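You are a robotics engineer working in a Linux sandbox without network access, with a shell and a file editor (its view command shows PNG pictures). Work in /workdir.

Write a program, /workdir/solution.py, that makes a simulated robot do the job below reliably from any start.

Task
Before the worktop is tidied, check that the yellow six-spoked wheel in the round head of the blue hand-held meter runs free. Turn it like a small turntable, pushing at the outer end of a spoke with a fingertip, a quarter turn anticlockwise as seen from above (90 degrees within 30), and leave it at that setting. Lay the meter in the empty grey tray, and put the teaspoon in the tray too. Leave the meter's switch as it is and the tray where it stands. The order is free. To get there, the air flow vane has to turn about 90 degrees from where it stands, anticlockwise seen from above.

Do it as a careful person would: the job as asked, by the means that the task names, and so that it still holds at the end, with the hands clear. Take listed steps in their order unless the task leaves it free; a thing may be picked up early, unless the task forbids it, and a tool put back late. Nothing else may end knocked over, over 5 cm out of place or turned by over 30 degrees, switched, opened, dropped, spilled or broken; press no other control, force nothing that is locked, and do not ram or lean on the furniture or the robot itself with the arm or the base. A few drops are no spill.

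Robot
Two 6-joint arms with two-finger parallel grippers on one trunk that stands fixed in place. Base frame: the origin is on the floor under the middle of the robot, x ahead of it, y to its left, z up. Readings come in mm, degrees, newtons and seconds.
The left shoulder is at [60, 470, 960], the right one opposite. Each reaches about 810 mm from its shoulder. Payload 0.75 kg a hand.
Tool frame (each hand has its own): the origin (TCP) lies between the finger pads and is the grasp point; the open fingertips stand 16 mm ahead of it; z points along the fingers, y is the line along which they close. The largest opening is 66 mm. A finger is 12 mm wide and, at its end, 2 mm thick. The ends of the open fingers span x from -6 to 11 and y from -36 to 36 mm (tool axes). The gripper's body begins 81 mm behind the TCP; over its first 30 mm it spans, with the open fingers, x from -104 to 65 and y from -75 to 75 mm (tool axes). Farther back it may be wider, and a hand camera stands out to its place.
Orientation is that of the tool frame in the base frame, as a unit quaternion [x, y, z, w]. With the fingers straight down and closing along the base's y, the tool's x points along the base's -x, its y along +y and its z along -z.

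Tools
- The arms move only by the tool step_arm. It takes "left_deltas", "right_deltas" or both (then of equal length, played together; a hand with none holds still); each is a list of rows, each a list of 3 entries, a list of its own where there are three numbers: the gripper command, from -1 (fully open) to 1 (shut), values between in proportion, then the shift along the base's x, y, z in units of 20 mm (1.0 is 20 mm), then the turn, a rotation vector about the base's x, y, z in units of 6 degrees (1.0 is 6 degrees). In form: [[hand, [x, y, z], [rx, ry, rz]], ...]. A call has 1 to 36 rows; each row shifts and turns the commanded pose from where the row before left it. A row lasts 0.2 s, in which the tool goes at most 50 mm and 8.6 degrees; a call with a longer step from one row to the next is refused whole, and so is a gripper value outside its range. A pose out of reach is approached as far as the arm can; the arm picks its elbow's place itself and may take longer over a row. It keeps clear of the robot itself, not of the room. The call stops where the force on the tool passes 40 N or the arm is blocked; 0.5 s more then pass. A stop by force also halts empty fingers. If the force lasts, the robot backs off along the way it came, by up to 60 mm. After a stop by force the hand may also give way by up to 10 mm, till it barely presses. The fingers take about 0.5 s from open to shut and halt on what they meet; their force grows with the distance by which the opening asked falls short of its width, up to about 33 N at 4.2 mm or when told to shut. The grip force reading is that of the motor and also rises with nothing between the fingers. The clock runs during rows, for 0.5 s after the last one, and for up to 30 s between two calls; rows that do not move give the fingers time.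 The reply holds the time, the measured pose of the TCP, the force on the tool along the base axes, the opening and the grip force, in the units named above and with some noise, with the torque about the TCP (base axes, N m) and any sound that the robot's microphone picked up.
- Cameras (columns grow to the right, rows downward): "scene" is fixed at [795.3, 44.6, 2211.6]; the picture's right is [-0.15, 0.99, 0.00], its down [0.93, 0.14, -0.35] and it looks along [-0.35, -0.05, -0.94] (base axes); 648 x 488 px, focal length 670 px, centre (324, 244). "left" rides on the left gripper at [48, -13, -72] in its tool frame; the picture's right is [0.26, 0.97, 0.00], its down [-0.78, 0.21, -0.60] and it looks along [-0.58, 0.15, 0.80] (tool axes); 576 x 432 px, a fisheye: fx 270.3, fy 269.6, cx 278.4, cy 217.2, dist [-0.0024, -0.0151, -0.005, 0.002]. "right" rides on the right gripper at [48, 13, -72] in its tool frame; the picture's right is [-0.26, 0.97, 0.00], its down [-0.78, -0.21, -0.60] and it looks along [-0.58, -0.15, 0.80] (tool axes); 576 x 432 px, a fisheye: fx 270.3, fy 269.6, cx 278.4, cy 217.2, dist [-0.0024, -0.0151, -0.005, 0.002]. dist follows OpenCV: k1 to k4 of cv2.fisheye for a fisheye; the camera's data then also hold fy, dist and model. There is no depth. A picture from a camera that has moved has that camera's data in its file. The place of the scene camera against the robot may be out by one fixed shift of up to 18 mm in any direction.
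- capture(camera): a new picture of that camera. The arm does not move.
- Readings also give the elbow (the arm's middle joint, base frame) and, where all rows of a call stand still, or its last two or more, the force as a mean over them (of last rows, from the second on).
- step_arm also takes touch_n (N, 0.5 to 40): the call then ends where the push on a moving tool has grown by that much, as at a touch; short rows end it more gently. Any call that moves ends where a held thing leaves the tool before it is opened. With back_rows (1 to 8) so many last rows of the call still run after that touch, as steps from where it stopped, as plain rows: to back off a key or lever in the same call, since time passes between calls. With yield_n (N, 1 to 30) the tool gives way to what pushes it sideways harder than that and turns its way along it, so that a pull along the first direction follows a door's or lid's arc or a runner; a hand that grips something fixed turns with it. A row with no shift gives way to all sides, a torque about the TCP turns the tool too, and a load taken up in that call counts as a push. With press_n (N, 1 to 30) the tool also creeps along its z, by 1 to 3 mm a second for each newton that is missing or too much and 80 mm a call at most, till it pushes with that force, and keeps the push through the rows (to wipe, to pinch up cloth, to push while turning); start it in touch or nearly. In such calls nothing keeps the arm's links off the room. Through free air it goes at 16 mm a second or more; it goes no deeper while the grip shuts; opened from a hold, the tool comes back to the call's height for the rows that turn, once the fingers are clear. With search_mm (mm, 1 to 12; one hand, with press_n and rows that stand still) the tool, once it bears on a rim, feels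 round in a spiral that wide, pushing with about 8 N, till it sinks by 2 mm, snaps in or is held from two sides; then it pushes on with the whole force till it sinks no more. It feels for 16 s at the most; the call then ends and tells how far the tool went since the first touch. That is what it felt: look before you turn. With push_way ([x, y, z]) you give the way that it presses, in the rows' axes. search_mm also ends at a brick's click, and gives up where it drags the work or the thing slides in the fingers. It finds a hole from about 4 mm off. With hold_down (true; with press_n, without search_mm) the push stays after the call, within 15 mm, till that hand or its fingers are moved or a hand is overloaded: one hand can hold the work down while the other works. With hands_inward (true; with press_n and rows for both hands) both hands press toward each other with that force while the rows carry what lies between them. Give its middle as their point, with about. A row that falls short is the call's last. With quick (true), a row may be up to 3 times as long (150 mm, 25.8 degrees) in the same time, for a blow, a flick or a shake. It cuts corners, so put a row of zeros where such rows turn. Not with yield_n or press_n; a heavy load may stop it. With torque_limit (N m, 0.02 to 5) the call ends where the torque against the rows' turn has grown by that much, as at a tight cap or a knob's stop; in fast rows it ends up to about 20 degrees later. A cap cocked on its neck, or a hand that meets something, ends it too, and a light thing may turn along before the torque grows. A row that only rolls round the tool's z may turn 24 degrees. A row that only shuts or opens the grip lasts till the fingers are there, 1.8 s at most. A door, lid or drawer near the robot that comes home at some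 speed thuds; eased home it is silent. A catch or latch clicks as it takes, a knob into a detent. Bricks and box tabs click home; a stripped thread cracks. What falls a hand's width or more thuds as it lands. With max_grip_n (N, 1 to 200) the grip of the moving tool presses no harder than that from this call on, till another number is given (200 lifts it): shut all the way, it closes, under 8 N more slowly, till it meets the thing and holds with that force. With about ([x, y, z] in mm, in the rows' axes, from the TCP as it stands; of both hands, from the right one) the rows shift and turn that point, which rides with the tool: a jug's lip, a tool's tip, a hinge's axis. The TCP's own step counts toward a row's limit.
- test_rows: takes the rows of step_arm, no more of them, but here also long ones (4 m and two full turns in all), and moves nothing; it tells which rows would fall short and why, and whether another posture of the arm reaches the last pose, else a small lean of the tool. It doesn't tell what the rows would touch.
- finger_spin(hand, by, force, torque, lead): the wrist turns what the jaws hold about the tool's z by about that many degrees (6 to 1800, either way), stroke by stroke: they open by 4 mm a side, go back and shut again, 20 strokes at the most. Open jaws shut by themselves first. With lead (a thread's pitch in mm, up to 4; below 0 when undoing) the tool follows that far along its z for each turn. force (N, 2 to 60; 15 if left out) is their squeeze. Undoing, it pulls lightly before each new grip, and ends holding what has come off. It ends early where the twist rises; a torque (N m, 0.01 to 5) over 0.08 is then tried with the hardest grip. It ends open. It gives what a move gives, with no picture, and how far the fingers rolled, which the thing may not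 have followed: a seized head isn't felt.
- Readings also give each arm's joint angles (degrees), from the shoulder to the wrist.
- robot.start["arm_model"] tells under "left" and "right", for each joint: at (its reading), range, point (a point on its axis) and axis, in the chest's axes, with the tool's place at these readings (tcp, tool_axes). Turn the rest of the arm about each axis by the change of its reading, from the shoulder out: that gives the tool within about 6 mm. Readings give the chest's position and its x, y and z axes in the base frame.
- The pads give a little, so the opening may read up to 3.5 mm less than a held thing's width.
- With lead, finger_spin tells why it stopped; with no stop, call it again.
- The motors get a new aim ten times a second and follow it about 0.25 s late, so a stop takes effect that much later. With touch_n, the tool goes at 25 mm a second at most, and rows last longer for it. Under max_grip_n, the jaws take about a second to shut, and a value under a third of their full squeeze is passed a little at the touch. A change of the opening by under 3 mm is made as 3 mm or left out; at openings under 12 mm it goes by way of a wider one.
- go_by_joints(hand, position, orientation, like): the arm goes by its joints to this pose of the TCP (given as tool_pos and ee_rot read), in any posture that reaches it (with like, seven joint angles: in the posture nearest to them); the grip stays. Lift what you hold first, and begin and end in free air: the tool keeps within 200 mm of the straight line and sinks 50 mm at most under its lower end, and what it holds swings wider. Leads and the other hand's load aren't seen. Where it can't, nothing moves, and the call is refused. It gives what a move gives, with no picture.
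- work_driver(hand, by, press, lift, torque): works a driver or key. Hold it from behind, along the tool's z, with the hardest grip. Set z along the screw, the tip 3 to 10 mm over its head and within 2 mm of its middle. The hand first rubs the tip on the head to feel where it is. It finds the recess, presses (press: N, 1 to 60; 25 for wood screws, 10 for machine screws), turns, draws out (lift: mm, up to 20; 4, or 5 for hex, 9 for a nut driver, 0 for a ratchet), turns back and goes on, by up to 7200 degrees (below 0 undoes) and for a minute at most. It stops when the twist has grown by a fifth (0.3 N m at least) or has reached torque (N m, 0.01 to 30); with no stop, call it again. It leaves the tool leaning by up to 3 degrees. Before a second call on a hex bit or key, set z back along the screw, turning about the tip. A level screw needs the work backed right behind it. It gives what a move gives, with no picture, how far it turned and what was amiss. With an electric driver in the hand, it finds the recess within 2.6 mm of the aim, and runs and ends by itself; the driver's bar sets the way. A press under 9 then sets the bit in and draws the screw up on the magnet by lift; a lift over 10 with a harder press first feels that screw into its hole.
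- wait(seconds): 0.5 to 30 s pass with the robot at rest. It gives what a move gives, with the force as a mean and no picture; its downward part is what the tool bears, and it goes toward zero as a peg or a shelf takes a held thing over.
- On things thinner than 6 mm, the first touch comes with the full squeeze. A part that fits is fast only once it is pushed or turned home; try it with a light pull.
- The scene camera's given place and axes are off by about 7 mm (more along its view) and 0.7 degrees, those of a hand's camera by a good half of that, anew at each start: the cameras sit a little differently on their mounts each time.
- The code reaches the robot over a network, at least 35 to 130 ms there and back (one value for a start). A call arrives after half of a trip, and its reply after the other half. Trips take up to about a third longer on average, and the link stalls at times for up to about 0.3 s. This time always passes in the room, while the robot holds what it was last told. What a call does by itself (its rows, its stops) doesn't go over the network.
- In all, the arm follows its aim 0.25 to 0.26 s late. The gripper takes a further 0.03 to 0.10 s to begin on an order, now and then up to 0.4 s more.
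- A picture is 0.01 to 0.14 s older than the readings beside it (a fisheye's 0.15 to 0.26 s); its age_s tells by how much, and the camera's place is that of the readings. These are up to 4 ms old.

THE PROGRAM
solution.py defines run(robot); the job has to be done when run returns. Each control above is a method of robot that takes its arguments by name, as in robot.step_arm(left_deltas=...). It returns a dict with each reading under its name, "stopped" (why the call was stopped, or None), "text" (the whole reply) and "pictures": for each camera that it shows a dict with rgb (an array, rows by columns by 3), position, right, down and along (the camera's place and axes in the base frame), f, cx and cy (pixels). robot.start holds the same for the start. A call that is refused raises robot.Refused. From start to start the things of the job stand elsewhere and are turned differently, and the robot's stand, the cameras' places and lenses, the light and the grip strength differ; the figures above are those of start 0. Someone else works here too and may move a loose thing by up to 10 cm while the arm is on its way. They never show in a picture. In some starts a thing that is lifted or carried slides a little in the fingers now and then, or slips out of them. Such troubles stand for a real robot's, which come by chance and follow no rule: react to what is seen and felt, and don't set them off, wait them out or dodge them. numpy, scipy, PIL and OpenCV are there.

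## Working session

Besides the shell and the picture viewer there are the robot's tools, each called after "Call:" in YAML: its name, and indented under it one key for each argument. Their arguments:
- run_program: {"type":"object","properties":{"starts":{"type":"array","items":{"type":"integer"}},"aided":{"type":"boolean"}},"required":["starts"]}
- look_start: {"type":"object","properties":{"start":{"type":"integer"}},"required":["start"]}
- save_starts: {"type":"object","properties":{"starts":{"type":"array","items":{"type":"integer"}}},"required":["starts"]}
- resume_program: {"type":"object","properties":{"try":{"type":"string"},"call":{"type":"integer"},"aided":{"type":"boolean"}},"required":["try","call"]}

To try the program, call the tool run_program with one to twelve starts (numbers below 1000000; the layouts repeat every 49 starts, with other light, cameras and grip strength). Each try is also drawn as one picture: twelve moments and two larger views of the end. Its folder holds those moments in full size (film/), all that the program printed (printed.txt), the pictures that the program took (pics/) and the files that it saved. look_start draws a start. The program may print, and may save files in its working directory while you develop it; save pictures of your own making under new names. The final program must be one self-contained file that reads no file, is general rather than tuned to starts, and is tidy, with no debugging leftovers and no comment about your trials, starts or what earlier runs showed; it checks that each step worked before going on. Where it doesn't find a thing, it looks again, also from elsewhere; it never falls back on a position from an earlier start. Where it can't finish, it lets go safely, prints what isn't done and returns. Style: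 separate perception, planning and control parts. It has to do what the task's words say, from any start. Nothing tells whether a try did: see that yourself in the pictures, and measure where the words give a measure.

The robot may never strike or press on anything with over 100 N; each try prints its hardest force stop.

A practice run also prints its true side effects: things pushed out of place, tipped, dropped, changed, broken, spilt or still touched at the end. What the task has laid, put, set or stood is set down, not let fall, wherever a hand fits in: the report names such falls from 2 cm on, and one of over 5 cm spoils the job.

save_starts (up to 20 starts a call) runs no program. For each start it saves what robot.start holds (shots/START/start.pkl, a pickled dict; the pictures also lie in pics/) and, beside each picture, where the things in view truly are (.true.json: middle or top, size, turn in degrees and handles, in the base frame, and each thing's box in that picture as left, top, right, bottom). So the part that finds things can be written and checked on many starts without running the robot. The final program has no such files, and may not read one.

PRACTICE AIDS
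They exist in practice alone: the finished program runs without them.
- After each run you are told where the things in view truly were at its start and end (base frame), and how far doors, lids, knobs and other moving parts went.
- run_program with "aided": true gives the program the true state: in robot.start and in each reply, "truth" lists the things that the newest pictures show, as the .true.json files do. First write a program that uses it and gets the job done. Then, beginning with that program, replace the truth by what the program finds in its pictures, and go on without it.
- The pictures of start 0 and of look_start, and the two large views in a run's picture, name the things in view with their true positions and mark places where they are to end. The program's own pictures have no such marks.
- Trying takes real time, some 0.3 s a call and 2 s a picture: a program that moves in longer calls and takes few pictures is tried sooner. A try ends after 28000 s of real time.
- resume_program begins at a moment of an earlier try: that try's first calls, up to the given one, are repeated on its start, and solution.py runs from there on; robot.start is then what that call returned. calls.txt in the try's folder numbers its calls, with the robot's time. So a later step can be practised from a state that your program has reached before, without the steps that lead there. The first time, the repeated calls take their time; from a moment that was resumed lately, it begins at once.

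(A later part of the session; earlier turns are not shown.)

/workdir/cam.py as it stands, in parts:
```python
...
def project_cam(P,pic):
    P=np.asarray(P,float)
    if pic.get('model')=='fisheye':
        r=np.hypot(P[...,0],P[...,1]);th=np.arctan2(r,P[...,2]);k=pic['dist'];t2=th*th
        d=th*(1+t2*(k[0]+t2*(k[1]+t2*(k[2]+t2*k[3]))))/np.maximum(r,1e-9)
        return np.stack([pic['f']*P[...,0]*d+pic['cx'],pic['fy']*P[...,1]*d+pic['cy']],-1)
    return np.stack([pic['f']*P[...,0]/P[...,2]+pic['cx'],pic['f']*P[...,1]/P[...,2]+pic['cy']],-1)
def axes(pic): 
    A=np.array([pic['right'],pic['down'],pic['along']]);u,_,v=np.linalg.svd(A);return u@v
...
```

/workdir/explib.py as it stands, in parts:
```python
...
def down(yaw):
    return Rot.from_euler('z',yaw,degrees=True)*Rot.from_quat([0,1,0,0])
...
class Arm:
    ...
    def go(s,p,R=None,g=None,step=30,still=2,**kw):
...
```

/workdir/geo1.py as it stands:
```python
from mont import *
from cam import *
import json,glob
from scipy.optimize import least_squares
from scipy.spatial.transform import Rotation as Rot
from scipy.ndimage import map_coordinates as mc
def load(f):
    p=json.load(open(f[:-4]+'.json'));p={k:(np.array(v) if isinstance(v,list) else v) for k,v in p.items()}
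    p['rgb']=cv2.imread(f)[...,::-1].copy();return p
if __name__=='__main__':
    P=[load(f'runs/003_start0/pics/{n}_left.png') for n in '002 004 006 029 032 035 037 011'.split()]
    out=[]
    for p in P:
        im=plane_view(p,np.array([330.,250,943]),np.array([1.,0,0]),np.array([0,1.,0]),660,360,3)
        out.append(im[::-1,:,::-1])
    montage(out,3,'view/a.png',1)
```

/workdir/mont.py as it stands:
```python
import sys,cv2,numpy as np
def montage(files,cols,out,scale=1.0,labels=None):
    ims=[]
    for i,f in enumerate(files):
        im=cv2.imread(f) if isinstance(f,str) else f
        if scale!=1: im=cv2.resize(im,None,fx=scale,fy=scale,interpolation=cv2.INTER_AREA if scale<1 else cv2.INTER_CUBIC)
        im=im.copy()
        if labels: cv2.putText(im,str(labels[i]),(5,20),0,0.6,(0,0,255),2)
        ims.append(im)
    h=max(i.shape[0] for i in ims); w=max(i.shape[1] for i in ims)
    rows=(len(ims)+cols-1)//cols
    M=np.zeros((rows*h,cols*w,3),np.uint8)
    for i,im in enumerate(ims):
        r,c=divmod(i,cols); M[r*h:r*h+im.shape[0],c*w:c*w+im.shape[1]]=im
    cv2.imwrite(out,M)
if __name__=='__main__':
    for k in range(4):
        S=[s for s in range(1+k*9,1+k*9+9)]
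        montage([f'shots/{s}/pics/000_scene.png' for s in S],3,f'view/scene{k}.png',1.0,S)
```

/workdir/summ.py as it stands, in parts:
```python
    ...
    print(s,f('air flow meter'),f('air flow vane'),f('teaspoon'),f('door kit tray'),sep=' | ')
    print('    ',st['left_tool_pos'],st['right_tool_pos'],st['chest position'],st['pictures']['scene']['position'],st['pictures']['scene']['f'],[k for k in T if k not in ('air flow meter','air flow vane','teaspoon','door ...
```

View /workdir/view/a.png

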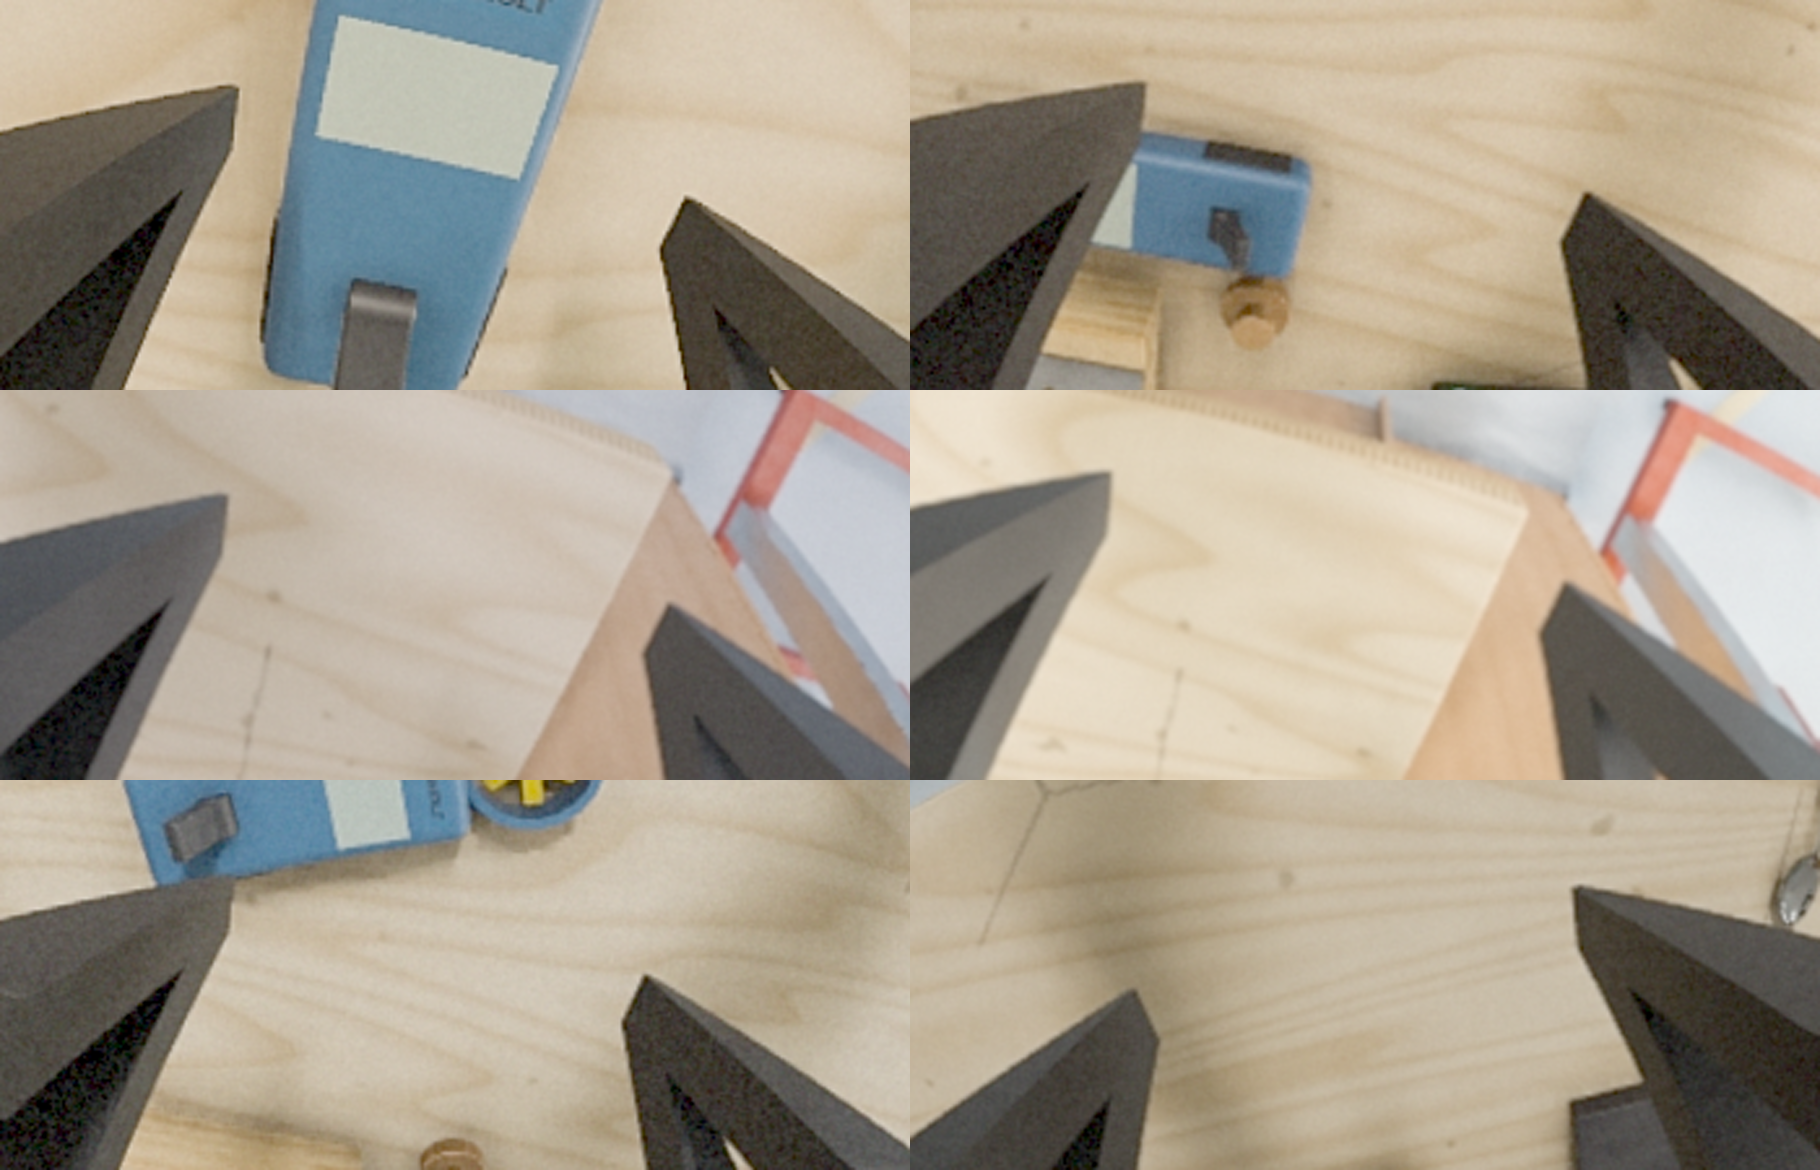

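```bash
cd /workdir; cat > geo3.py <<'E'
from geo1 import *
import pickle
np.set_printoptions(precision=2,suppress=True,linewidth=150)
D=[]
for s in range(38):
    st=pickle.load(open(f'shots/{s}/start.pkl','rb'))
    for side in('left','right'):
        p=st['pictures'][side];R=Rot.from_quat(st[side+'_ee_rot']).as_matrix()
        t=R.T@(p['position']-st[side+'_tool_pos']);A=axes(p)@R
        D.append(dict(s=s,side=side,p=p,t=t,A=A,g=np.log(cv2.GaussianBlur(p['rgb'].max(2).astype(np.float32),(0,0),.7)+25),lin=cv2.GaussianBlur(p['rgb'].max(2).astype(np.float32),(0,0),.7)))
for side in('left','right'):
    T=np.array([d['t'] for d in D if d['side']==side]);A=np.array([d['A'] for d in D if d['side']==side])
    print(side,T.mean(0),T.std(0),np.round(A.mean(0),4).tolist(),A.std(0).max())
print('f',[(d['p']['f'],d['p']['cx'],d['p']['cy']) for d in D[:12]])
# g: xa, ya(outer), xb, z, A dx,dy, B dx, dy
g=np.array([6.5,33.7,-3,16, .38,.3,-.38,0])
def model(g):
    X=[];T=[];N=[]
    for s in(1,-1):
        a=np.array([g[0],s*g[1],g[3]]);b=np.array([g[2],s*33,g[3]]);c=np.array([g[0],s*33,g[3]])
        da=np.array([g[4],s*g[5],-1]);db=np.array([g[6],s*g[7],-1]);mid=(a+b)/2+[0,0,-10]
        for h in np.linspace(1.5,24,14): X.append(a+h*da);T.append(da);N.append([1,0,0])
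        for h in np.linspace(1.5,24,14): X.append(b+h*db);T.append(db);N.append([-1,-s,0])
        for h in np.linspace(.2,.8,7): X.append(b+h*(c-b));T.append([1,0,0]);N.append([0,-s,1])
    return np.array(X),np.array(T,float),np.array(N,float)
def pr(X,x,d): return project_cam(Rot.from_rotvec(x[3:]).apply((X-d['t']-x[:3])@d['A'].T),d['p'])
def normals(X,T,N,x,d):
    uv=pr(X,x,d);t=pr(X+.1*T,x,d)-uv;n=np.stack([t[:,1],-t[:,0]],1);n/=np.linalg.norm(n,axis=1)[:,None]
    return uv,n*np.sign(((pr(X+.1*N,x,d)-uv)*n).sum(1))[:,None]
X,T,N=model(g);xs=np.zeros((len(D),6))
grid=np.array([[a,b,c] for a in np.arange(-8,8.1,.7) for b in np.arange(-8,8.1,.7) for c in np.arange(-8,8.1,2)])
for i,d in enumerate(D):
    uv,n=normals(X,T,N,np.zeros(6),d)
    U=project_cam((X[None]-d['t']-grid[:,None])@d['A'].T,d['p'])
    f=lambda Q:mc(d['g'],Q[...,::-1].transpose(2,0,1),order=1)
    sc=np.clip(f(U+2*n)-f(U-2*n),-.6,.6).mean(1);xs[i,:3]=grid[sc.argmax()];d['sc']=sc.max()
good=[i for i,d in enumerate(D) if d['sc']>.3];print(len(good))
for rng in(6,4,3,2,2):
    X,T,N=model(g);obs={}
    for i in good:
        d=D[i];uv,n=normals(X,T,N,xs[i],d);s=np.arange(-rng-.5,rng+.51,.25);Q=uv[:,None]+s[None,:,None]*n[:,None]
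        prof=mc(d['lin'],Q[...,::-1].transpose(2,0,1),order=3);e=prof[:,4:]-prof[:,:-4];j=e.argmax(1)
        obs[i]=(uv+s[2:-2][j][:,None]*n,n,(e.max(1)>10)&(j>0)&(j<e.shape[1]-1))
    def res(v):
        X,_,_=model(v[:8]);r=[[(v[3]-16)*.01,v[7]*1000]]
        for k,i in enumerate(good):
            x=v[8+6*k:14+6*k];o,n,w=obs[i]
            r.append(((pr(X,x,D[i])-o)*n).sum(1)*w);r.append(x*[.1,.1,.1,60,60,60])
        return np.concatenate(r)
    from scipy.sparse import lil_matrix
    m=len(X)+6;S=lil_matrix((2+m*len(good),8+6*len(good)));S[:,:8]=1
    for k in range(len(good)):S[2+m*k:2+m*k+m,8+6*k:14+6*k]=1
    o=least_squares(res,np.r_[g,xs[good].ravel()],loss='soft_l1',f_scale=.4,jac_sparsity=S,x_scale='jac',max_nfev=25)
    g=o.x[:8];xs[good]=o.x[8:].reshape(-1,6);print(g,np.median(abs(o.fun)))
print('mean',xs[good].mean(0)[:3],'std',xs[good].std(0)[:3],np.degrees(xs[good].std(0)[3:]),'max',abs(xs[good]).max(0)[:3]);print(xs[0])
print(np.median(o.fun[2:].reshape(len(good),-1),0))
E
time python3 geo3.py
```

```text
left [ 48.18 -12.88 -71.53] [0.67 0.76 0.26] [[0.256, 0.9667, -0.0001], [-0.7756, 0.2053, -0.5969], [-0.577, 0.1529, 0.8023]] 0.0011487925159551734
right [ 48.36  12.84 -71.86] [0.22 0.25 0.19] [[-0.2562, 0.9666, 0.0003], [-0.7756, -0.2053, -0.5969], [-0.5769, -0.1532, 0.8023]] 0.0011238668786853056
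f [(270.3, 278.4, 217.2), (270.3, 278.4, 217.2), (270.3, 278.4, 217.2), (270.3, 278.4, 217.2), (270.3, 278.4, 217.2), (270.3, 278.4, 217.2), (270.3, 278.4, 217.2), (270.3, 278.4, 217.2), (270.3, 278.4, 217.2), (270.3, 278.4, 217.2), (270.3, 278.4, 217.2), (270.3, 278.4, 217.2)]
50
[ 7.28 31.76 -2.64 17.88  0.23  0.39 -0.26  0.06] 0.10700124345445594
[ 7.18 34.37 -2.72 18.13  0.24  0.32 -0.26  0.05] 0.10641670937463155
[ 7.24 34.26 -2.74 18.17  0.23  0.34 -0.26  0.05] 0.06587123524612316
[ 7.26 34.26 -2.71 18.19  0.23  0.33 -0.26  0.05] 0.03077100182322342
[ 7.3  34.21 -2.69 18.21  0.23  0.33 -0.26  0.05] 0.024918007099926483
mean [-0.67  0.31 -0.19] std [3.03 1.99 3.75] [0.31 0.82 0.6 ] max [6.43 6.1  8.38]
[-1.13 -2.32  1.6   0.    0.01  0.01]
[ 0.01  0.01  0.   -0.   -0.    0.    0.   -0.    0.   -0.01 -0.   -0.   -0.01 -0.    0.   -0.    0.    0.    0.   -0.   -0.   -0.   -0.   -0.
  0.   -0.01  0.   -0.    0.   -0.    0.    0.    0.    0.    0.    0.01 -0.   -0.01 -0.    0.    0.   -0.01 -0.   -0.   -0.01  0.    0.01  0.01
  0.   -0.01  0.   -0.01 -0.01  0.    0.   -0.    0.    0.    0.    0.    0.01  0.    0.   -0.01 -0.01 -0.01 -0.01 -0.   -0.    0.01 -0.08  0.02
 -0.01 -0.13  0.22  0.18]
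real	0m8.818s
user	0m8.563s
sys	0m0.371s
```

```bash
cd /workdir; python3 - <<'E'
import re
s=open('geo3.py').read()
i=s.index('    from scipy.sparse');j=s.index("print('mean'")
s=s[:i]+'''    v=np.r_[g,xs[good].ravel()];m=len(X)+6
    for it in range(4):
        r0=res(v);J=np.zeros((len(r0),len(v)))
        for a in range(8):
            e=np.zeros(len(v));e[a]=1e-4;J[:,a]=(res(v+e)-r0)/1e-4
        for a in range(6):
            e=np.zeros(len(v));e[8+a::6]=1e-5;dr=(res(v+e)-r0)/1e-5
            for k in range(len(good)):J[2+m*k:2+m*k+m,8+6*k+a]=dr[2+m*k:2+m*k+m]
        w=1/(1+(r0/.5)**2);w[:2]=1;W=w[2:].reshape(-1,m);W[:,-6:]=1
        v=v-np.linalg.solve(J.T@(J*w[:,None]),J.T@(w*r0))
    g=v[:8];xs[good]=v[8:].reshape(-1,6);fun=res(v)
    R=fun[2:].reshape(len(good),-1)[:,:-6];inl=((abs(R)<.6)&(R!=0)).mean(1);print(g,np.median(abs(R[R!=0])),len(good))
    if rng<=3: good=[i for i,q in zip(good,inl) if q>.75]
'''+s[j:]
s=s.replace("print(np.median(o.fun[2:].reshape(len(good),-1),0))","print(np.median(R,0));print([(d['s'],d['t']) for d in D if d['side']=='left' and abs(d['t']-[48.3,-12.9,-71.6]).max()>.8])").replace('(6,4,3,2,2)','(6,4,3,2,2,2)').replace('[.1,.1,.1,60,60,60]','[.1,.1,.1,150,150,150]')
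open('geo3.py','w').write(s)
E
python3 geo3.py | tail -n +4
```

```text
50
[ 8.31 32.45 -1.41 18.29  0.22  0.44 -0.17  0.  ] 0.16591804976285052 50
[ 8.62 32.05 -1.87 18.65  0.22  0.36 -0.19  0.  ] 0.16176003123950042 50
[ 8.53 32.3  -1.85 18.66  0.22  0.37 -0.19  0.  ] 0.17881554188857413 50
[ 8.6  32.19 -1.81 18.2   0.22  0.38 -0.19  0.  ] 0.2135996834556144 45
[ 8.76 32.13 -1.66 18.12  0.22  0.37 -0.19  0.  ] 0.2233977474318029 44
[ 8.76 32.13 -1.68 18.12  0.22  0.38 -0.19  0.  ] 0.21869925952565855 44
mean [ 0.    0.07 -0.  ] std [2.9 1.9 3.2] [0.08 0.12 0.34] max [5.71 4.09 7.72]
[-0.56 -2.57  1.47  0.    0.    0.01]
[ 0.46  0.14 -0.   -0.01 -0.04 -0.02 -0.01 -0.   -0.01 -0.01  0.   -0.   -0.01  0.    0.    0.01 -0.01  0.01  0.01  0.01  0.01  0.01  0.02 -0.
 -0.01 -0.   -0.01 -0.01  0.    0.    0.01 -0.   -0.    0.01  0.01  0.37 -0.   -0.04 -0.11 -0.04 -0.01 -0.01 -0.01  0.    0.    0.    0.02  0.02
  0.03 -0.36 -0.22 -0.22 -0.01  0.    0.04  0.23  0.25  0.48  0.49  0.73  0.73  0.84  0.   -0.23 -0.21 -0.1  -0.03 -0.03 -0.03 -0.03]
[(0, array([ 47.52, -12.03, -71.43])), (2, array([ 49.6 , -13.02, -71.81])), (4, array([ 48.25, -11.88, -71.54])), (8, array([ 48.5 , -14.04, -71.58])), (12, array([ 47.84, -13.89, -71.32])), (14, array([ 48.15, -14.07, -71.6 ])), (15, array([ 47.71, -11.92, -71.81])), (16, array([ 49.25, -12.12, -71.51])), (17, array([ 48.68, -12.02, -72.01])), (18, array([ 49.13, -13.23, -71.41])), (19, array([ 47.7 , -13.88, -71.36])), (20, array([ 47.45, -13.76, -71.51])), (22, array([ 48.33, -11.29, -71.03])), (23, array([ 49.33, -13.58, -71.44])), (24, array([ 48.13, -11.77, -71.78])), (25, array([ 46.98, -12.16, -71.79])), (27, array([ 48.13, -11.63, -71.01])), (28, array([ 47.13, -11.93, -71.52])), (30, array([ 48.2 , -13.83, -71.88])), (34, array([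 47.35, -12.76, -71.78])), (36, array([ 47.23, -12.87, -71.6 ]))]
```

```bash
cd /workdir; python3 - <<'E'
s=open('geo3.py').read()
s=s.replace("g=np.array([6.5,33.7,-3,16, .38,.3,-.38,0])","g=np.array([7.2,33.2,-2.6,32.3, .23,.33,-.26,0.05])")
s=s.replace("a=np.array([g[0],s*g[1],g[3]]);b=np.array([g[2],s*33,g[3]]);c=np.array([g[0],s*33,g[3]])","a=np.array([g[0],s*g[1],16]);b=np.array([g[2],s*g[3],16]);c=np.array([g[0],s*g[3],16])")
s=s.replace("r=[[(v[3]-16)*.01,v[7]*1000]]","r=[[0,0]]")
s=s[:s.index("print(np.median(R,0))")]+'''print(np.median(R,0))
L=pickle.load(open('runs/004_start0/log.pkl','rb'))
for l in L:
    side=l['cam'];p=l['pic'];R=Rot.from_quat(l['read'][side+'_ee_rot']).as_matrix()
    if side==l['side']:print(side,R.T@(p['position']-l['read'][side+'_tool_pos']),l['read'][side+'_finger_gap'])
out=[]
for l in [l for l in L if l['cam']=='left']:
    gap={0:0,16:16.5,33:33,49:49.5,66:66}[int(l['read']['left_finger_gap'])]
    X,T,N=model(g);X[:,1]-=np.sign(X[:,1])*(66-gap)/2
    uv=pr(X,xs[0],D[0]);im=cv2.resize((255*(l['pic']['rgb'][120:260,160:420,::-1]/255.)**.5).astype(np.uint8),None,fx=3.5,fy=3.5,interpolation=cv2.INTER_CUBIC)
    for q in uv: cv2.circle(im,tuple(np.round((q-[160,120]+.5)*3.5-.5).astype(int)),1,(0,0,255),-1)
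    out.append(im)
montage(out[:4],2,'view/a.png')
'''
open('geo3.py','w').write(s)
E
python3 geo3.py | tail -n +4
```

```text
76
[ 8.64 35.18 -0.73 32.45  0.21  0.41 -0.35  0.09] 0.10328602470708681 76
[ 8.57 35.37 -0.78 32.49  0.21  0.41 -0.35  0.09] 0.07582340346226865 76
[ 8.58 35.33 -0.79 32.49  0.21  0.42 -0.35  0.09] 0.029304212696953262 76
[ 8.66 35.29 -0.67 32.37  0.21  0.41 -0.35  0.1 ] 0.022372252897395258 71
[ 8.67 35.24 -0.67 32.38  0.21  0.42 -0.35  0.1 ] 0.0244471215905542 71
[ 8.66 35.26 -0.67 32.37  0.21  0.42 -0.35  0.1 ] 0.022223411127825877 71
mean [ 0.   -0.07  0.31] std [3.35 2.05 3.7 ] [0.08 0.06 0.22] max [7.72 4.24 8.97]
[-0.26 -2.95  1.22  0.   -0.   -0.  ]
[ 0.    0.    0.    0.    0.    0.    0.   -0.    0.   -0.    0.    0.    0.   -0.    0.    0.    0.   -0.    0.    0.    0.    0.   -0.    0.
 -0.    0.    0.    0.    0.    0.    0.    0.    0.    0.    0.    0.    0.    0.    0.   -0.   -0.    0.    0.    0.    0.    0.    0.    0.
  0.    0.    0.   -0.    0.    0.    0.    0.    0.    0.    0.    0.    0.    0.   -0.01 -0.01 -0.   -0.01 -0.01 -0.01 -0.01  0.01]
right [ 48.38  12.6  -72.25] 66.0
right [ 48.33  12.76 -71.97] 66.0
right [ 47.83  12.82 -71.74] 66.0
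right [ 48.15  12.58 -71.92] 66.0
right [ 48.35  12.89 -71.78] 66.0
right [ 48.45  12.52 -71.75] 66.0
right [ 47.91  12.63 -72.39] 66.0
right [ 47.92  12.82 -72.08] 66.0
left [ 47.55 -12.02 -71.62] 0.0
right [ 48.03  13.02 -71.88] 66.0
right [ 48.13  13.01 -71.69] 66.0
right [ 48.14  13.11 -71.58] 66.0
right [ 47.95  13.1  -70.88] 66.0
right [ 47.86  13.2  -70.78] 66.0
left [ 47.95 -13.78 -71.76] 16.0
left [ 47.99 -13.59 -71.42] 33.0
left [ 47.56 -13.51 -71.72] 49.0
left [ 48.   -13.59 -71.12] 66.0
```

View /workdir/view/a.png

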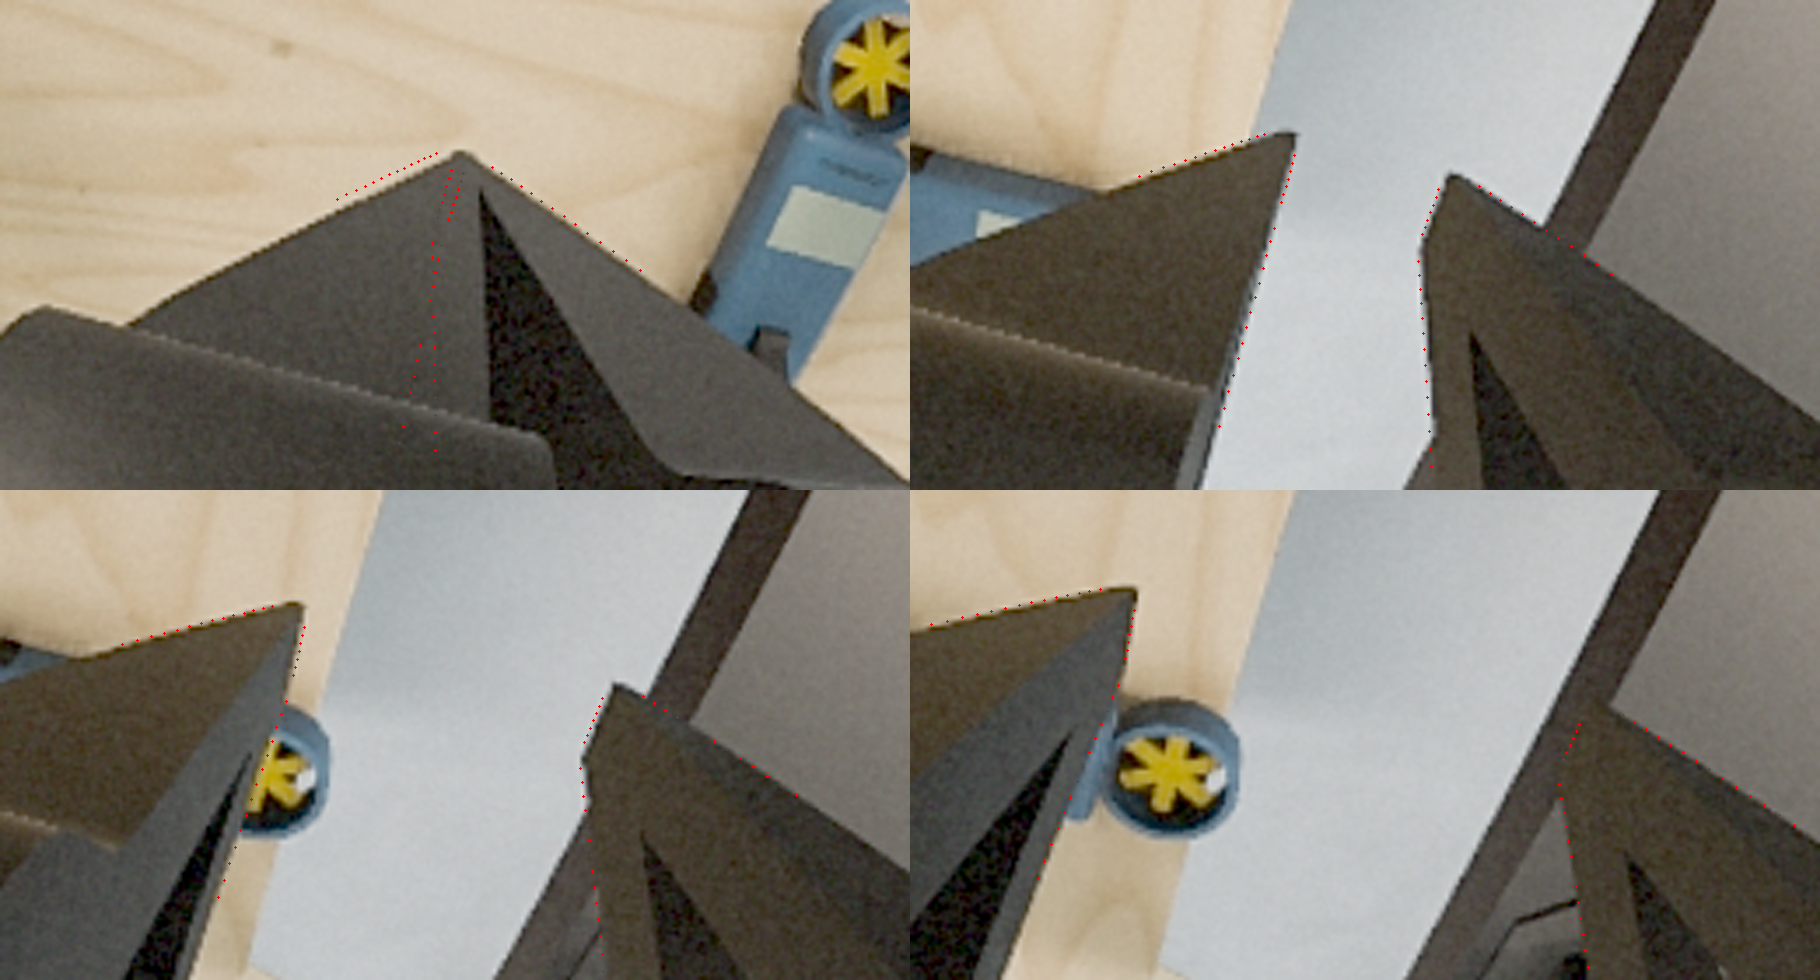

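```bash
cd /workdir; cat explib.py > solution.py; cat >> solution.py <<'E'
def run(robot):
    rng=np.random.default_rng(1)
    a=Arm(robot,'left');D=[]
    c=np.array([420,230,1010.]);R0=down(-30)
    a.go(c,R0)
    print(robot.go_by_joints(hand='left',position=list(c),orientation=list(R0.as_quat()))['text'])
    def rec(L,tag): D.append((tag,a.p.copy(),a.R.as_quat(),{k:v for k,v in L.items() if k.startswith(('left','time'))}))
    for ax in range(3):
        for sgn,n in ((1,8),(-1,16),(1,8)):
            for i in range(n):
                rec(a.go(a.p+np.eye(3)[ax]*sgn*1.5,still=0),'ramp')
    for i in range(50):
        s=rng.choice([1,3,8])
        p=a.p+rng.normal(size=3)*s-(a.p-c)*.1
        R=Rot.from_rotvec(np.radians(rng.normal(size=3)*s*.25)-(a.R*R0.inv()).as_rotvec()*.1)*a.R
        rec(a.go(p,R,still=0),'rand')
        if i%5==0: rec(robot.wait(seconds=1.0),'wait')
        if i%10==0: rec(robot.wait(seconds=5.0),'wait5')
    pickle.dump((robot.start['arm_model'],robot.start['chest position'],D),open('arm.pkl','wb'))
E
```

```text
(no output)
```

Call:
run_program:
  starts: [2]

```text
start 2: the program ran to its end; ended at 170 s after 163 calls; force stops 0; side effects: none; picture: runs/005_start2/film.png
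truly, at the start (base frame, mm): air flow vane middle [351.0, 248.0, 925.0], turned to -0.0 degrees (shut 0.0, open 360.0); air flow meter middle [408.0, 270.0, 929.0], turned 110.0 degrees; door kit tray top [397.0, 4.0, 918.0], turned 81.0 degrees; teaspoon middle [346.0, -301.0, 922.0], turned 31.0 degrees; door kit tray middle [397.0, 4.0, 935.0], turned 81.0 degrees; air flow meter switch middle [464.0, 290.0, 956.0], turned to -0.0 degrees (shut 0.0, open 50.0); first wood screw middle [600.0, 210.0, 973.0], slid to -0.0 (shut 0.0, open 20.0); oak knob middle [555.0, 310.0, 929.0], turned -90.0 degrees; second wood screw middle [600.0, 110.0, 973.0], slid to -0.0 (shut 0.0, open 20.0); third wood screw middle [600.0, 10.0, 953.0], slid to 20.5 (shut 0.0, open 20.0); first panel cam middle [585.0, -220.0, 933.0], turned to 0.0 degrees (shut 0.0, open 180.0); fixing rail middle [600.0, 110.0, 938.0], turned -90.0 degrees; driver battery release key middle [611.0, 413.0, 951.0], turned to -0.0 degrees (shut 0.0, open 14.0); first standing dowel middle [660.0, -160.0, 946.0], slid to 0.0 (shut 0.0, open 11.0); drawer side panel middle [620.0, -280.0, 924.0], turned -90.0 degrees; second panel cam middle [585.0, -340.0, 933.0], turned to 0.0 degrees (shut 0.0, open 180.0)
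truly, at the end (base frame, mm): air flow vane middle [351.0, 248.0, 925.0], turned to -0.0 degrees (shut 0.0, open 360.0); air flow meter middle [408.0, 270.0, 929.0], turned 110.0 degrees; door kit tray top [397.0, 4.0, 918.0], turned 81.0 degrees; teaspoon middle [346.0, -301.0, 922.0], turned 31.0 degrees; air flow meter switch middle [464.0, 290.0, 956.0], turned to -0.0 degrees (shut 0.0, open 50.0); oak knob middle [555.0, 310.0, 929.0], turned -90.0 degrees; first wood screw middle [600.0, 210.0, 973.0], slid to -0.0 (shut 0.0, open 20.0); second wood screw middle [600.0, 110.0, 973.0], slid to -0.0 (shut 0.0, open 20.0); fixing rail middle [600.0, 110.0, 938.0], turned -90.0 degrees; door kit tray middle [397.0, 4.0, 935.0], turned 81.0 degrees; third wood screw middle [600.0, 10.0, 953.0], slid to 20.5 (shut 0.0, open 20.0); driver battery release key middle [611.0, 413.0, 951.0], turned to -0.0 degrees (shut 0.0, open 14.0); cross screwdriver middle [700.0, 90.0, 929.0], turned -87.0 degrees; battery pack middle [608.0, 471.0, 951.0], turned -85.0 degrees; first panel cam middle [585.0, -220.0, 933.0], turned to 0.0 degrees (shut 0.0, open 180.0); cordless driver trigger middle [724.0, 449.0, 951.0], slid to -0.0 (shut 0.0, open 7.0)
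truly, parts that move: air flow vane turns from 0 (shut) to 360 (open) degrees: -0 at the start, -0 to -0 on the way, -0 at the end; air flow meter switch turns from 0 (shut) to 50 (open) degrees: -0 at the start, -0 to -0 on the way, -0 at the end; first wood screw slides from 0 (shut) to 20 (open) mm: -0 at the start, -0 to -0 on the way, -0 at the end; second wood screw slides from 0 (shut) to 20 (open) mm: -0 at the start, -0 to -0 on the way, -0 at the end; third wood screw slides from 0 (shut) to 20 (open) mm: 20.5 at the start, 20.5 to 20.5 on the way, 20.5 at the end; first panel cam turns from 0 (shut) to 180 (open) degrees: 0 at the start, 0 to 0 on the way, 0 at the end; driver battery release key turns from 0 (shut) to 14 (open) degrees: -0 at the start, -0 to -0 on the way, -0 at the end; first standing dowel slides from 0 (shut) to 11 (open) mm: 0 at the start, 0 to 0 on the way, 0 at the end
 -10.4, 4.9] gap 66.0 None 132.5
go [ 425.7  224.8 1013.2] err [ -0.3   1.4 -16.1] rot [ 1.1  1.6 -0.1] F [-5.8, 5.0, -8.4] gap 66.0 None 133.3
go [ 448.1  232.3 1003.8] err [-4.8  1.9 -6.2] rot [1.  1.2 0.2] F [-14.3, 8.9, -5.1] gap 66.0 None 134.2
go [ 445.5  231.6 1005.6] err [-0.3  1.6 -8.1] rot [ 0.6  1.1 -0.2] F [3.7, -3.0, 3.7] gap 66.0 None 135.0
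go [ 446.3  232.  1007.7] err [-2.5  0.2 -6.9] rot [ 0.5  0.6 -0.5] F [-16.4, 9.5, -6.7] gap 66.0 None 135.8
go [ 442.6  232.2 1007.3] err [ 0.9  0.6 -8.5] rot [0.8 1.  0.1] F [10.3, -6.0, 6.7] gap 66.0 None 143.9
go [ 439.4  233.4 1005.6] err [  1.8   0.3 -13.9] rot [1.2 1.6 0.1] F [16.5, -10.1, 5.4] gap 66.0 None 144.7
go [ 434.   231.8 1005.4] err [  2.2   0.4 -17.1] rot [1.5 1.8 0.3] F [17.5, -11.2, 4.4] gap 66.0 None 145.5
go [ 430.   230.5 1000.6] err [  1.3   0.9 -16.2] rot [ 1.1  2.3 -0.1] F [17.6, -9.5, 3.9] gap 66.0 None 146.4
go [ 419.8  224.5 1004.4] err [  2.9   0.  -16.5] rot [0.8 1.7 0.5] F [17.5, -10.0, 3.1] gap 66.0 None 147.3
go [ 420.6  220.8 1007.3] err [ -0.1   2.6 -19.5] rot [ 1.4  2.2 -0.1] F [-2.8, 3.8, -8.6] gap 66.0 None 149.9
go [419.1 223.4 994.7] err [ 0.9  0.7 -7.4] rot [0.4 1.3 0.3] F [9.3, -5.7, 5.7] gap 66.0 None 150.7
go [418.2 225.  995.2] err [ 0.5 -1.5 -9.5] rot [0.6 0.9 0.1] F [7.6, -7.0, 4.4] gap 66.0 None 151.5
go [419.  225.  995.8] err [ -1.2  -0.8 -10.3] rot [ 0.6  0.8 -0.1] F [-5.5, 3.1, -4.8] gap 66.0 None 152.4
go [421.  220.2 994.1] err [-2.   2.6 -5.9] rot [ 0.8  0.8 -0.1] F [-13.5, 11.2, -5.5] gap 66.0 None 153.2
go [420.4 228.4 988.4] err [ -0.2  -1.9 -10. ] rot [0.9 1.  0.2] F [11.2, -8.3, 4.8] gap 66.0 None 161.3
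go [414.8 222.7 997.5] err [  1.3   0.3 -16.5] rot [1.1 2.2 0. ] F [15.9, -11.9, 3.5] gap 66.0 None 162.2
go [416.2 223.  998.4] err [ -1.4   0.8 -16.1] rot [ 1.5  1.8 -0.4] F [-2.8, 2.3, -6.2] gap 66.0 None 163.2
go [411.2 212.6 997.8] err [-1.1  2.6 -9.2] rot [ 1.   0.6 -0.3] F [-11.2, 9.2, -6.8] gap 66.0 None 164.1
go [412.8 214.4 999.3] err [-2.   0.5 -6.6] rot [ 0.6  0.5 -0.5] F [-14.3, 9.5, -7.1] gap 66.0 None 164.9
go [411.8 215.5 998.9] err [-0.9 -1.3 -5. ] rot [ 0.3  0.6 -0.2] F [-5.9, 2.8, -1.0] gap 66.0 None 167.3
go [ 416.9  217.  1001. ] err [-3.4  0.  -6.4] rot [ 0.3  0.7 -0.5] F [-14.5, 9.6, -6.4] gap 66.0 None 168.1
go [ 416.4  217.9 1001.8] err [-2.5 -0.  -6.6] rot [ 0.7  0.6 -0.3] F [-15.0, 9.1, -6.5] gap 66.0 None 169.1
go [ 418.2  219.  1001.9] err [-2.6  0.4 -6.3] rot [ 0.8  0.4 -0.2] F [-14.6, 9.0, -6.7] gap 66.0 None 169.9
```

```bash
cd /workdir; mkdir -p src; cat > kin.py <<'E'
import numpy as np
from scipy.spatial.transform import Rotation as Rot
def turn(axis,deg): return Rot.from_rotvec(np.asarray(axis,float)*np.radians(deg)).as_matrix()
class Kin:
    J=[0,1,3,4,5,6]
    def __init__(s,m,chest):
        s.at=np.array(m['at'])[s.J];s.pt=np.array(m['point'])[s.J]+chest;a=np.array(m['axis'])[s.J];s.ax=a/np.linalg.norm(a,axis=1)[:,None]
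        s.p=np.array(m['tcp'])+chest;s.R=Rot.from_matrix(np.array(m['tool_axes']).T).as_matrix()
    def fk(s,q):
        R=np.eye(3);t=np.zeros(3);A=[];P=[]
        for i in range(6):
            A.append(R@s.ax[i]);P.append(R@s.pt[i]+t)
            r=turn(s.ax[i],q[i]-s.at[i]);t=t+R@(s.pt[i]-r@s.pt[i]);R=R@r
        p=R@s.p+t;A=np.array(A)
        return p,R@s.R,np.r_[np.cross(A,p-np.array(P)).T,A.T]*np.pi/180
    def ik(s,p,R,q):
        q=np.array(q,float)
        for _ in range(8):
            a,B,J=s.fk(q);q+=np.linalg.solve(J,np.r_[p-a,Rot.from_matrix(R@B.T).as_rotvec()])
        return q
E
cat > an1.py <<'E'
from kin import *
import pickle,cv2
np.set_printoptions(precision=2,suppress=True,linewidth=160)
M,ch,D=pickle.load(open('runs/005_start2/arm.pkl','rb'));K=Kin(M['left'],np.array(ch))
QC=[];Q=[];tags=[];QR=[]
for tag,p,q,L in D:
    qr=np.array(L['left_joint angles'])[K.J]
    QC.append(K.ik(p,Rot.from_quat(q).as_matrix(),qr));Q.append(K.ik(np.array(L['left_tool_pos']),Rot.from_quat(L['left_ee_rot']).as_matrix(),qr));tags.append(tag);QR.append(qr)
QC=np.array(QC);Q=np.array(Q);QR=np.array(QR);print((Q-QR).mean(0),(Q-QR).std(0))
W=np.full((6*170,1650,3),255,np.uint8)
for j in range(6):
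    lo=min(QC[:,j].min(),Q[:,j].min());hi=max(QC[:,j].max(),Q[:,j].max())
    for Y,c in((QC[:,j],(255,0,0)),(Q[:,j],(0,0,255))):
        pts=np.c_[np.arange(len(Y))*10+20,j*170+160-(Y-lo)/(hi-lo)*150].astype(np.int32);cv2.polylines(W,[pts],False,c,1,cv2.LINE_AA)
    pts=np.c_[np.arange(len(Q))*10+20,j*170+85-(QC[:,j]-Q[:,j])*50].astype(np.int32);cv2.polylines(W,[pts],False,(0,150,0),1,cv2.LINE_AA)
    cv2.line(W,(0,j*170+85),(1650,j*170+85),(200,200,200));cv2.putText(W,f'{hi-lo:.1f}',(0,j*170+20),0,.5,(0,0,0))
    l=QC[:,j]-Q[:,j];d=np.r_[0,np.diff(Q[:,j])];m=np.array([t[0]=='r' for t in tags])
    print(j,'up',l[m&(d>.15)].mean().round(2),l[m&(d>.15)].std().round(2),'down',l[m&(d<-.15)].mean().round(2),l[m&(d<-.15)].std().round(2))
for i,t in enumerate(tags):
    if t[0]=='w':print(t,Q[i]-Q[i-1],QC[i]-Q[i])
cv2.imwrite('view/a.png',W)
E
python3 an1.py; head -26 runs/005_start2/printed.txt | tail -24 | grep left
```

```text
[ 0.03 -0.01 -0.03 -0.02  0.04  0.02] [0.04 0.05 0.07 0.05 0.07 0.06]
0 up 0.2 0.11 down -0.2 0.09
1 up -0.18 0.05 down -2.16 0.33
2 up 0.13 0.16 down -0.87 0.16
3 up 0.11 0.15 down -0.21 0.2
4 up 0.29 0.14 down -0.24 0.24
5 up 0.16 0.17 down -0.19 0.19
wait [-0.03  0.06 -0.16  0.    0.1   0.08] [-0.02 -0.46 -0.67 -0.13  0.   -0.14]
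wait5 [-0.07  0.06 -0.15  0.11  0.05 -0.09] [ 0.06 -0.52 -0.52 -0.24 -0.05 -0.06]
wait [-0.    0.02 -0.11 -0.03 -0.02  0.14] [-0.15 -2.02 -0.22 -0.01 -0.47  0.02]
wait [-0.05  0.04 -0.05  0.04  0.11 -0.03] [-0.13 -1.25 -0.16 -0.13  0.25  0.05]
wait5 [-0.09 -0.04  0.08  0.04  0.07 -0.1 ] [-0.04 -1.21 -0.24 -0.17  0.18  0.15]
wait [ 0.06 -0.01  0.07 -0.07  0.09  0.06] [ 0.1  -1.1   0.22 -0.05 -0.09  0.14]
wait [ 0.1   0.07 -0.19 -0.19 -0.07 -0.13] [ 0.08 -0.41 -0.56 -0.01 -0.22 -0.32]
wait5 [ 0.01  0.03 -0.15  0.04 -0.14 -0.1 ] [ 0.07 -0.44 -0.41 -0.05 -0.09 -0.22]
wait [ 0.03 -0.02 -0.06 -0.14  0.01  0.04] [ 0.31 -0.07 -0.92 -0.39  0.42 -0.05]
wait [ 0.01  0.15 -0.32 -0.08  0.31  0.12] [-0.19 -0.34 -0.71  0.15  0.15  0.14]
wait5 [-0.05  0.01 -0.15  0.08 -0.    0.05] [-0.14 -0.36 -0.55  0.08  0.15  0.1 ]
wait [ 0.1  -0.11  0.18 -0.08  0.08 -0.03] [ 0.26 -2.07 -0.15 -0.25  0.17 -0.09]
wait [ 0.07  0.04 -0.12 -0.    0.08  0.07] [-0.   -0.36 -0.54  0.1  -0.21  0.11]
wait5 [ 0.02  0.1  -0.15 -0.04 -0.07 -0.08] [-0.03 -0.46 -0.4   0.14 -0.14  0.19]
wait [ 0.02  0.06 -0.31 -0.    0.26  0.13] [-0.2  -0.33 -0.54  0.17  0.18  0.2 ]
left_tool_pos: [417.1, 231.9, 1004.2]
left_ee_rot: [0.258, 0.966, 0.001, -0.01]
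left_contact_force: [-14.0, 10.2, -5.1]
left_wrist_torque: [-0.07, 0.03, 0.01]
left_finger_gap: 66.0
left_finger_force: 0.0
left_joint angles: [33.5, 14.9, 0.0, 81.0, 0.3, 85.3, 3.5]
left_elbow: [172.0, 395.8, 1235.1]
```

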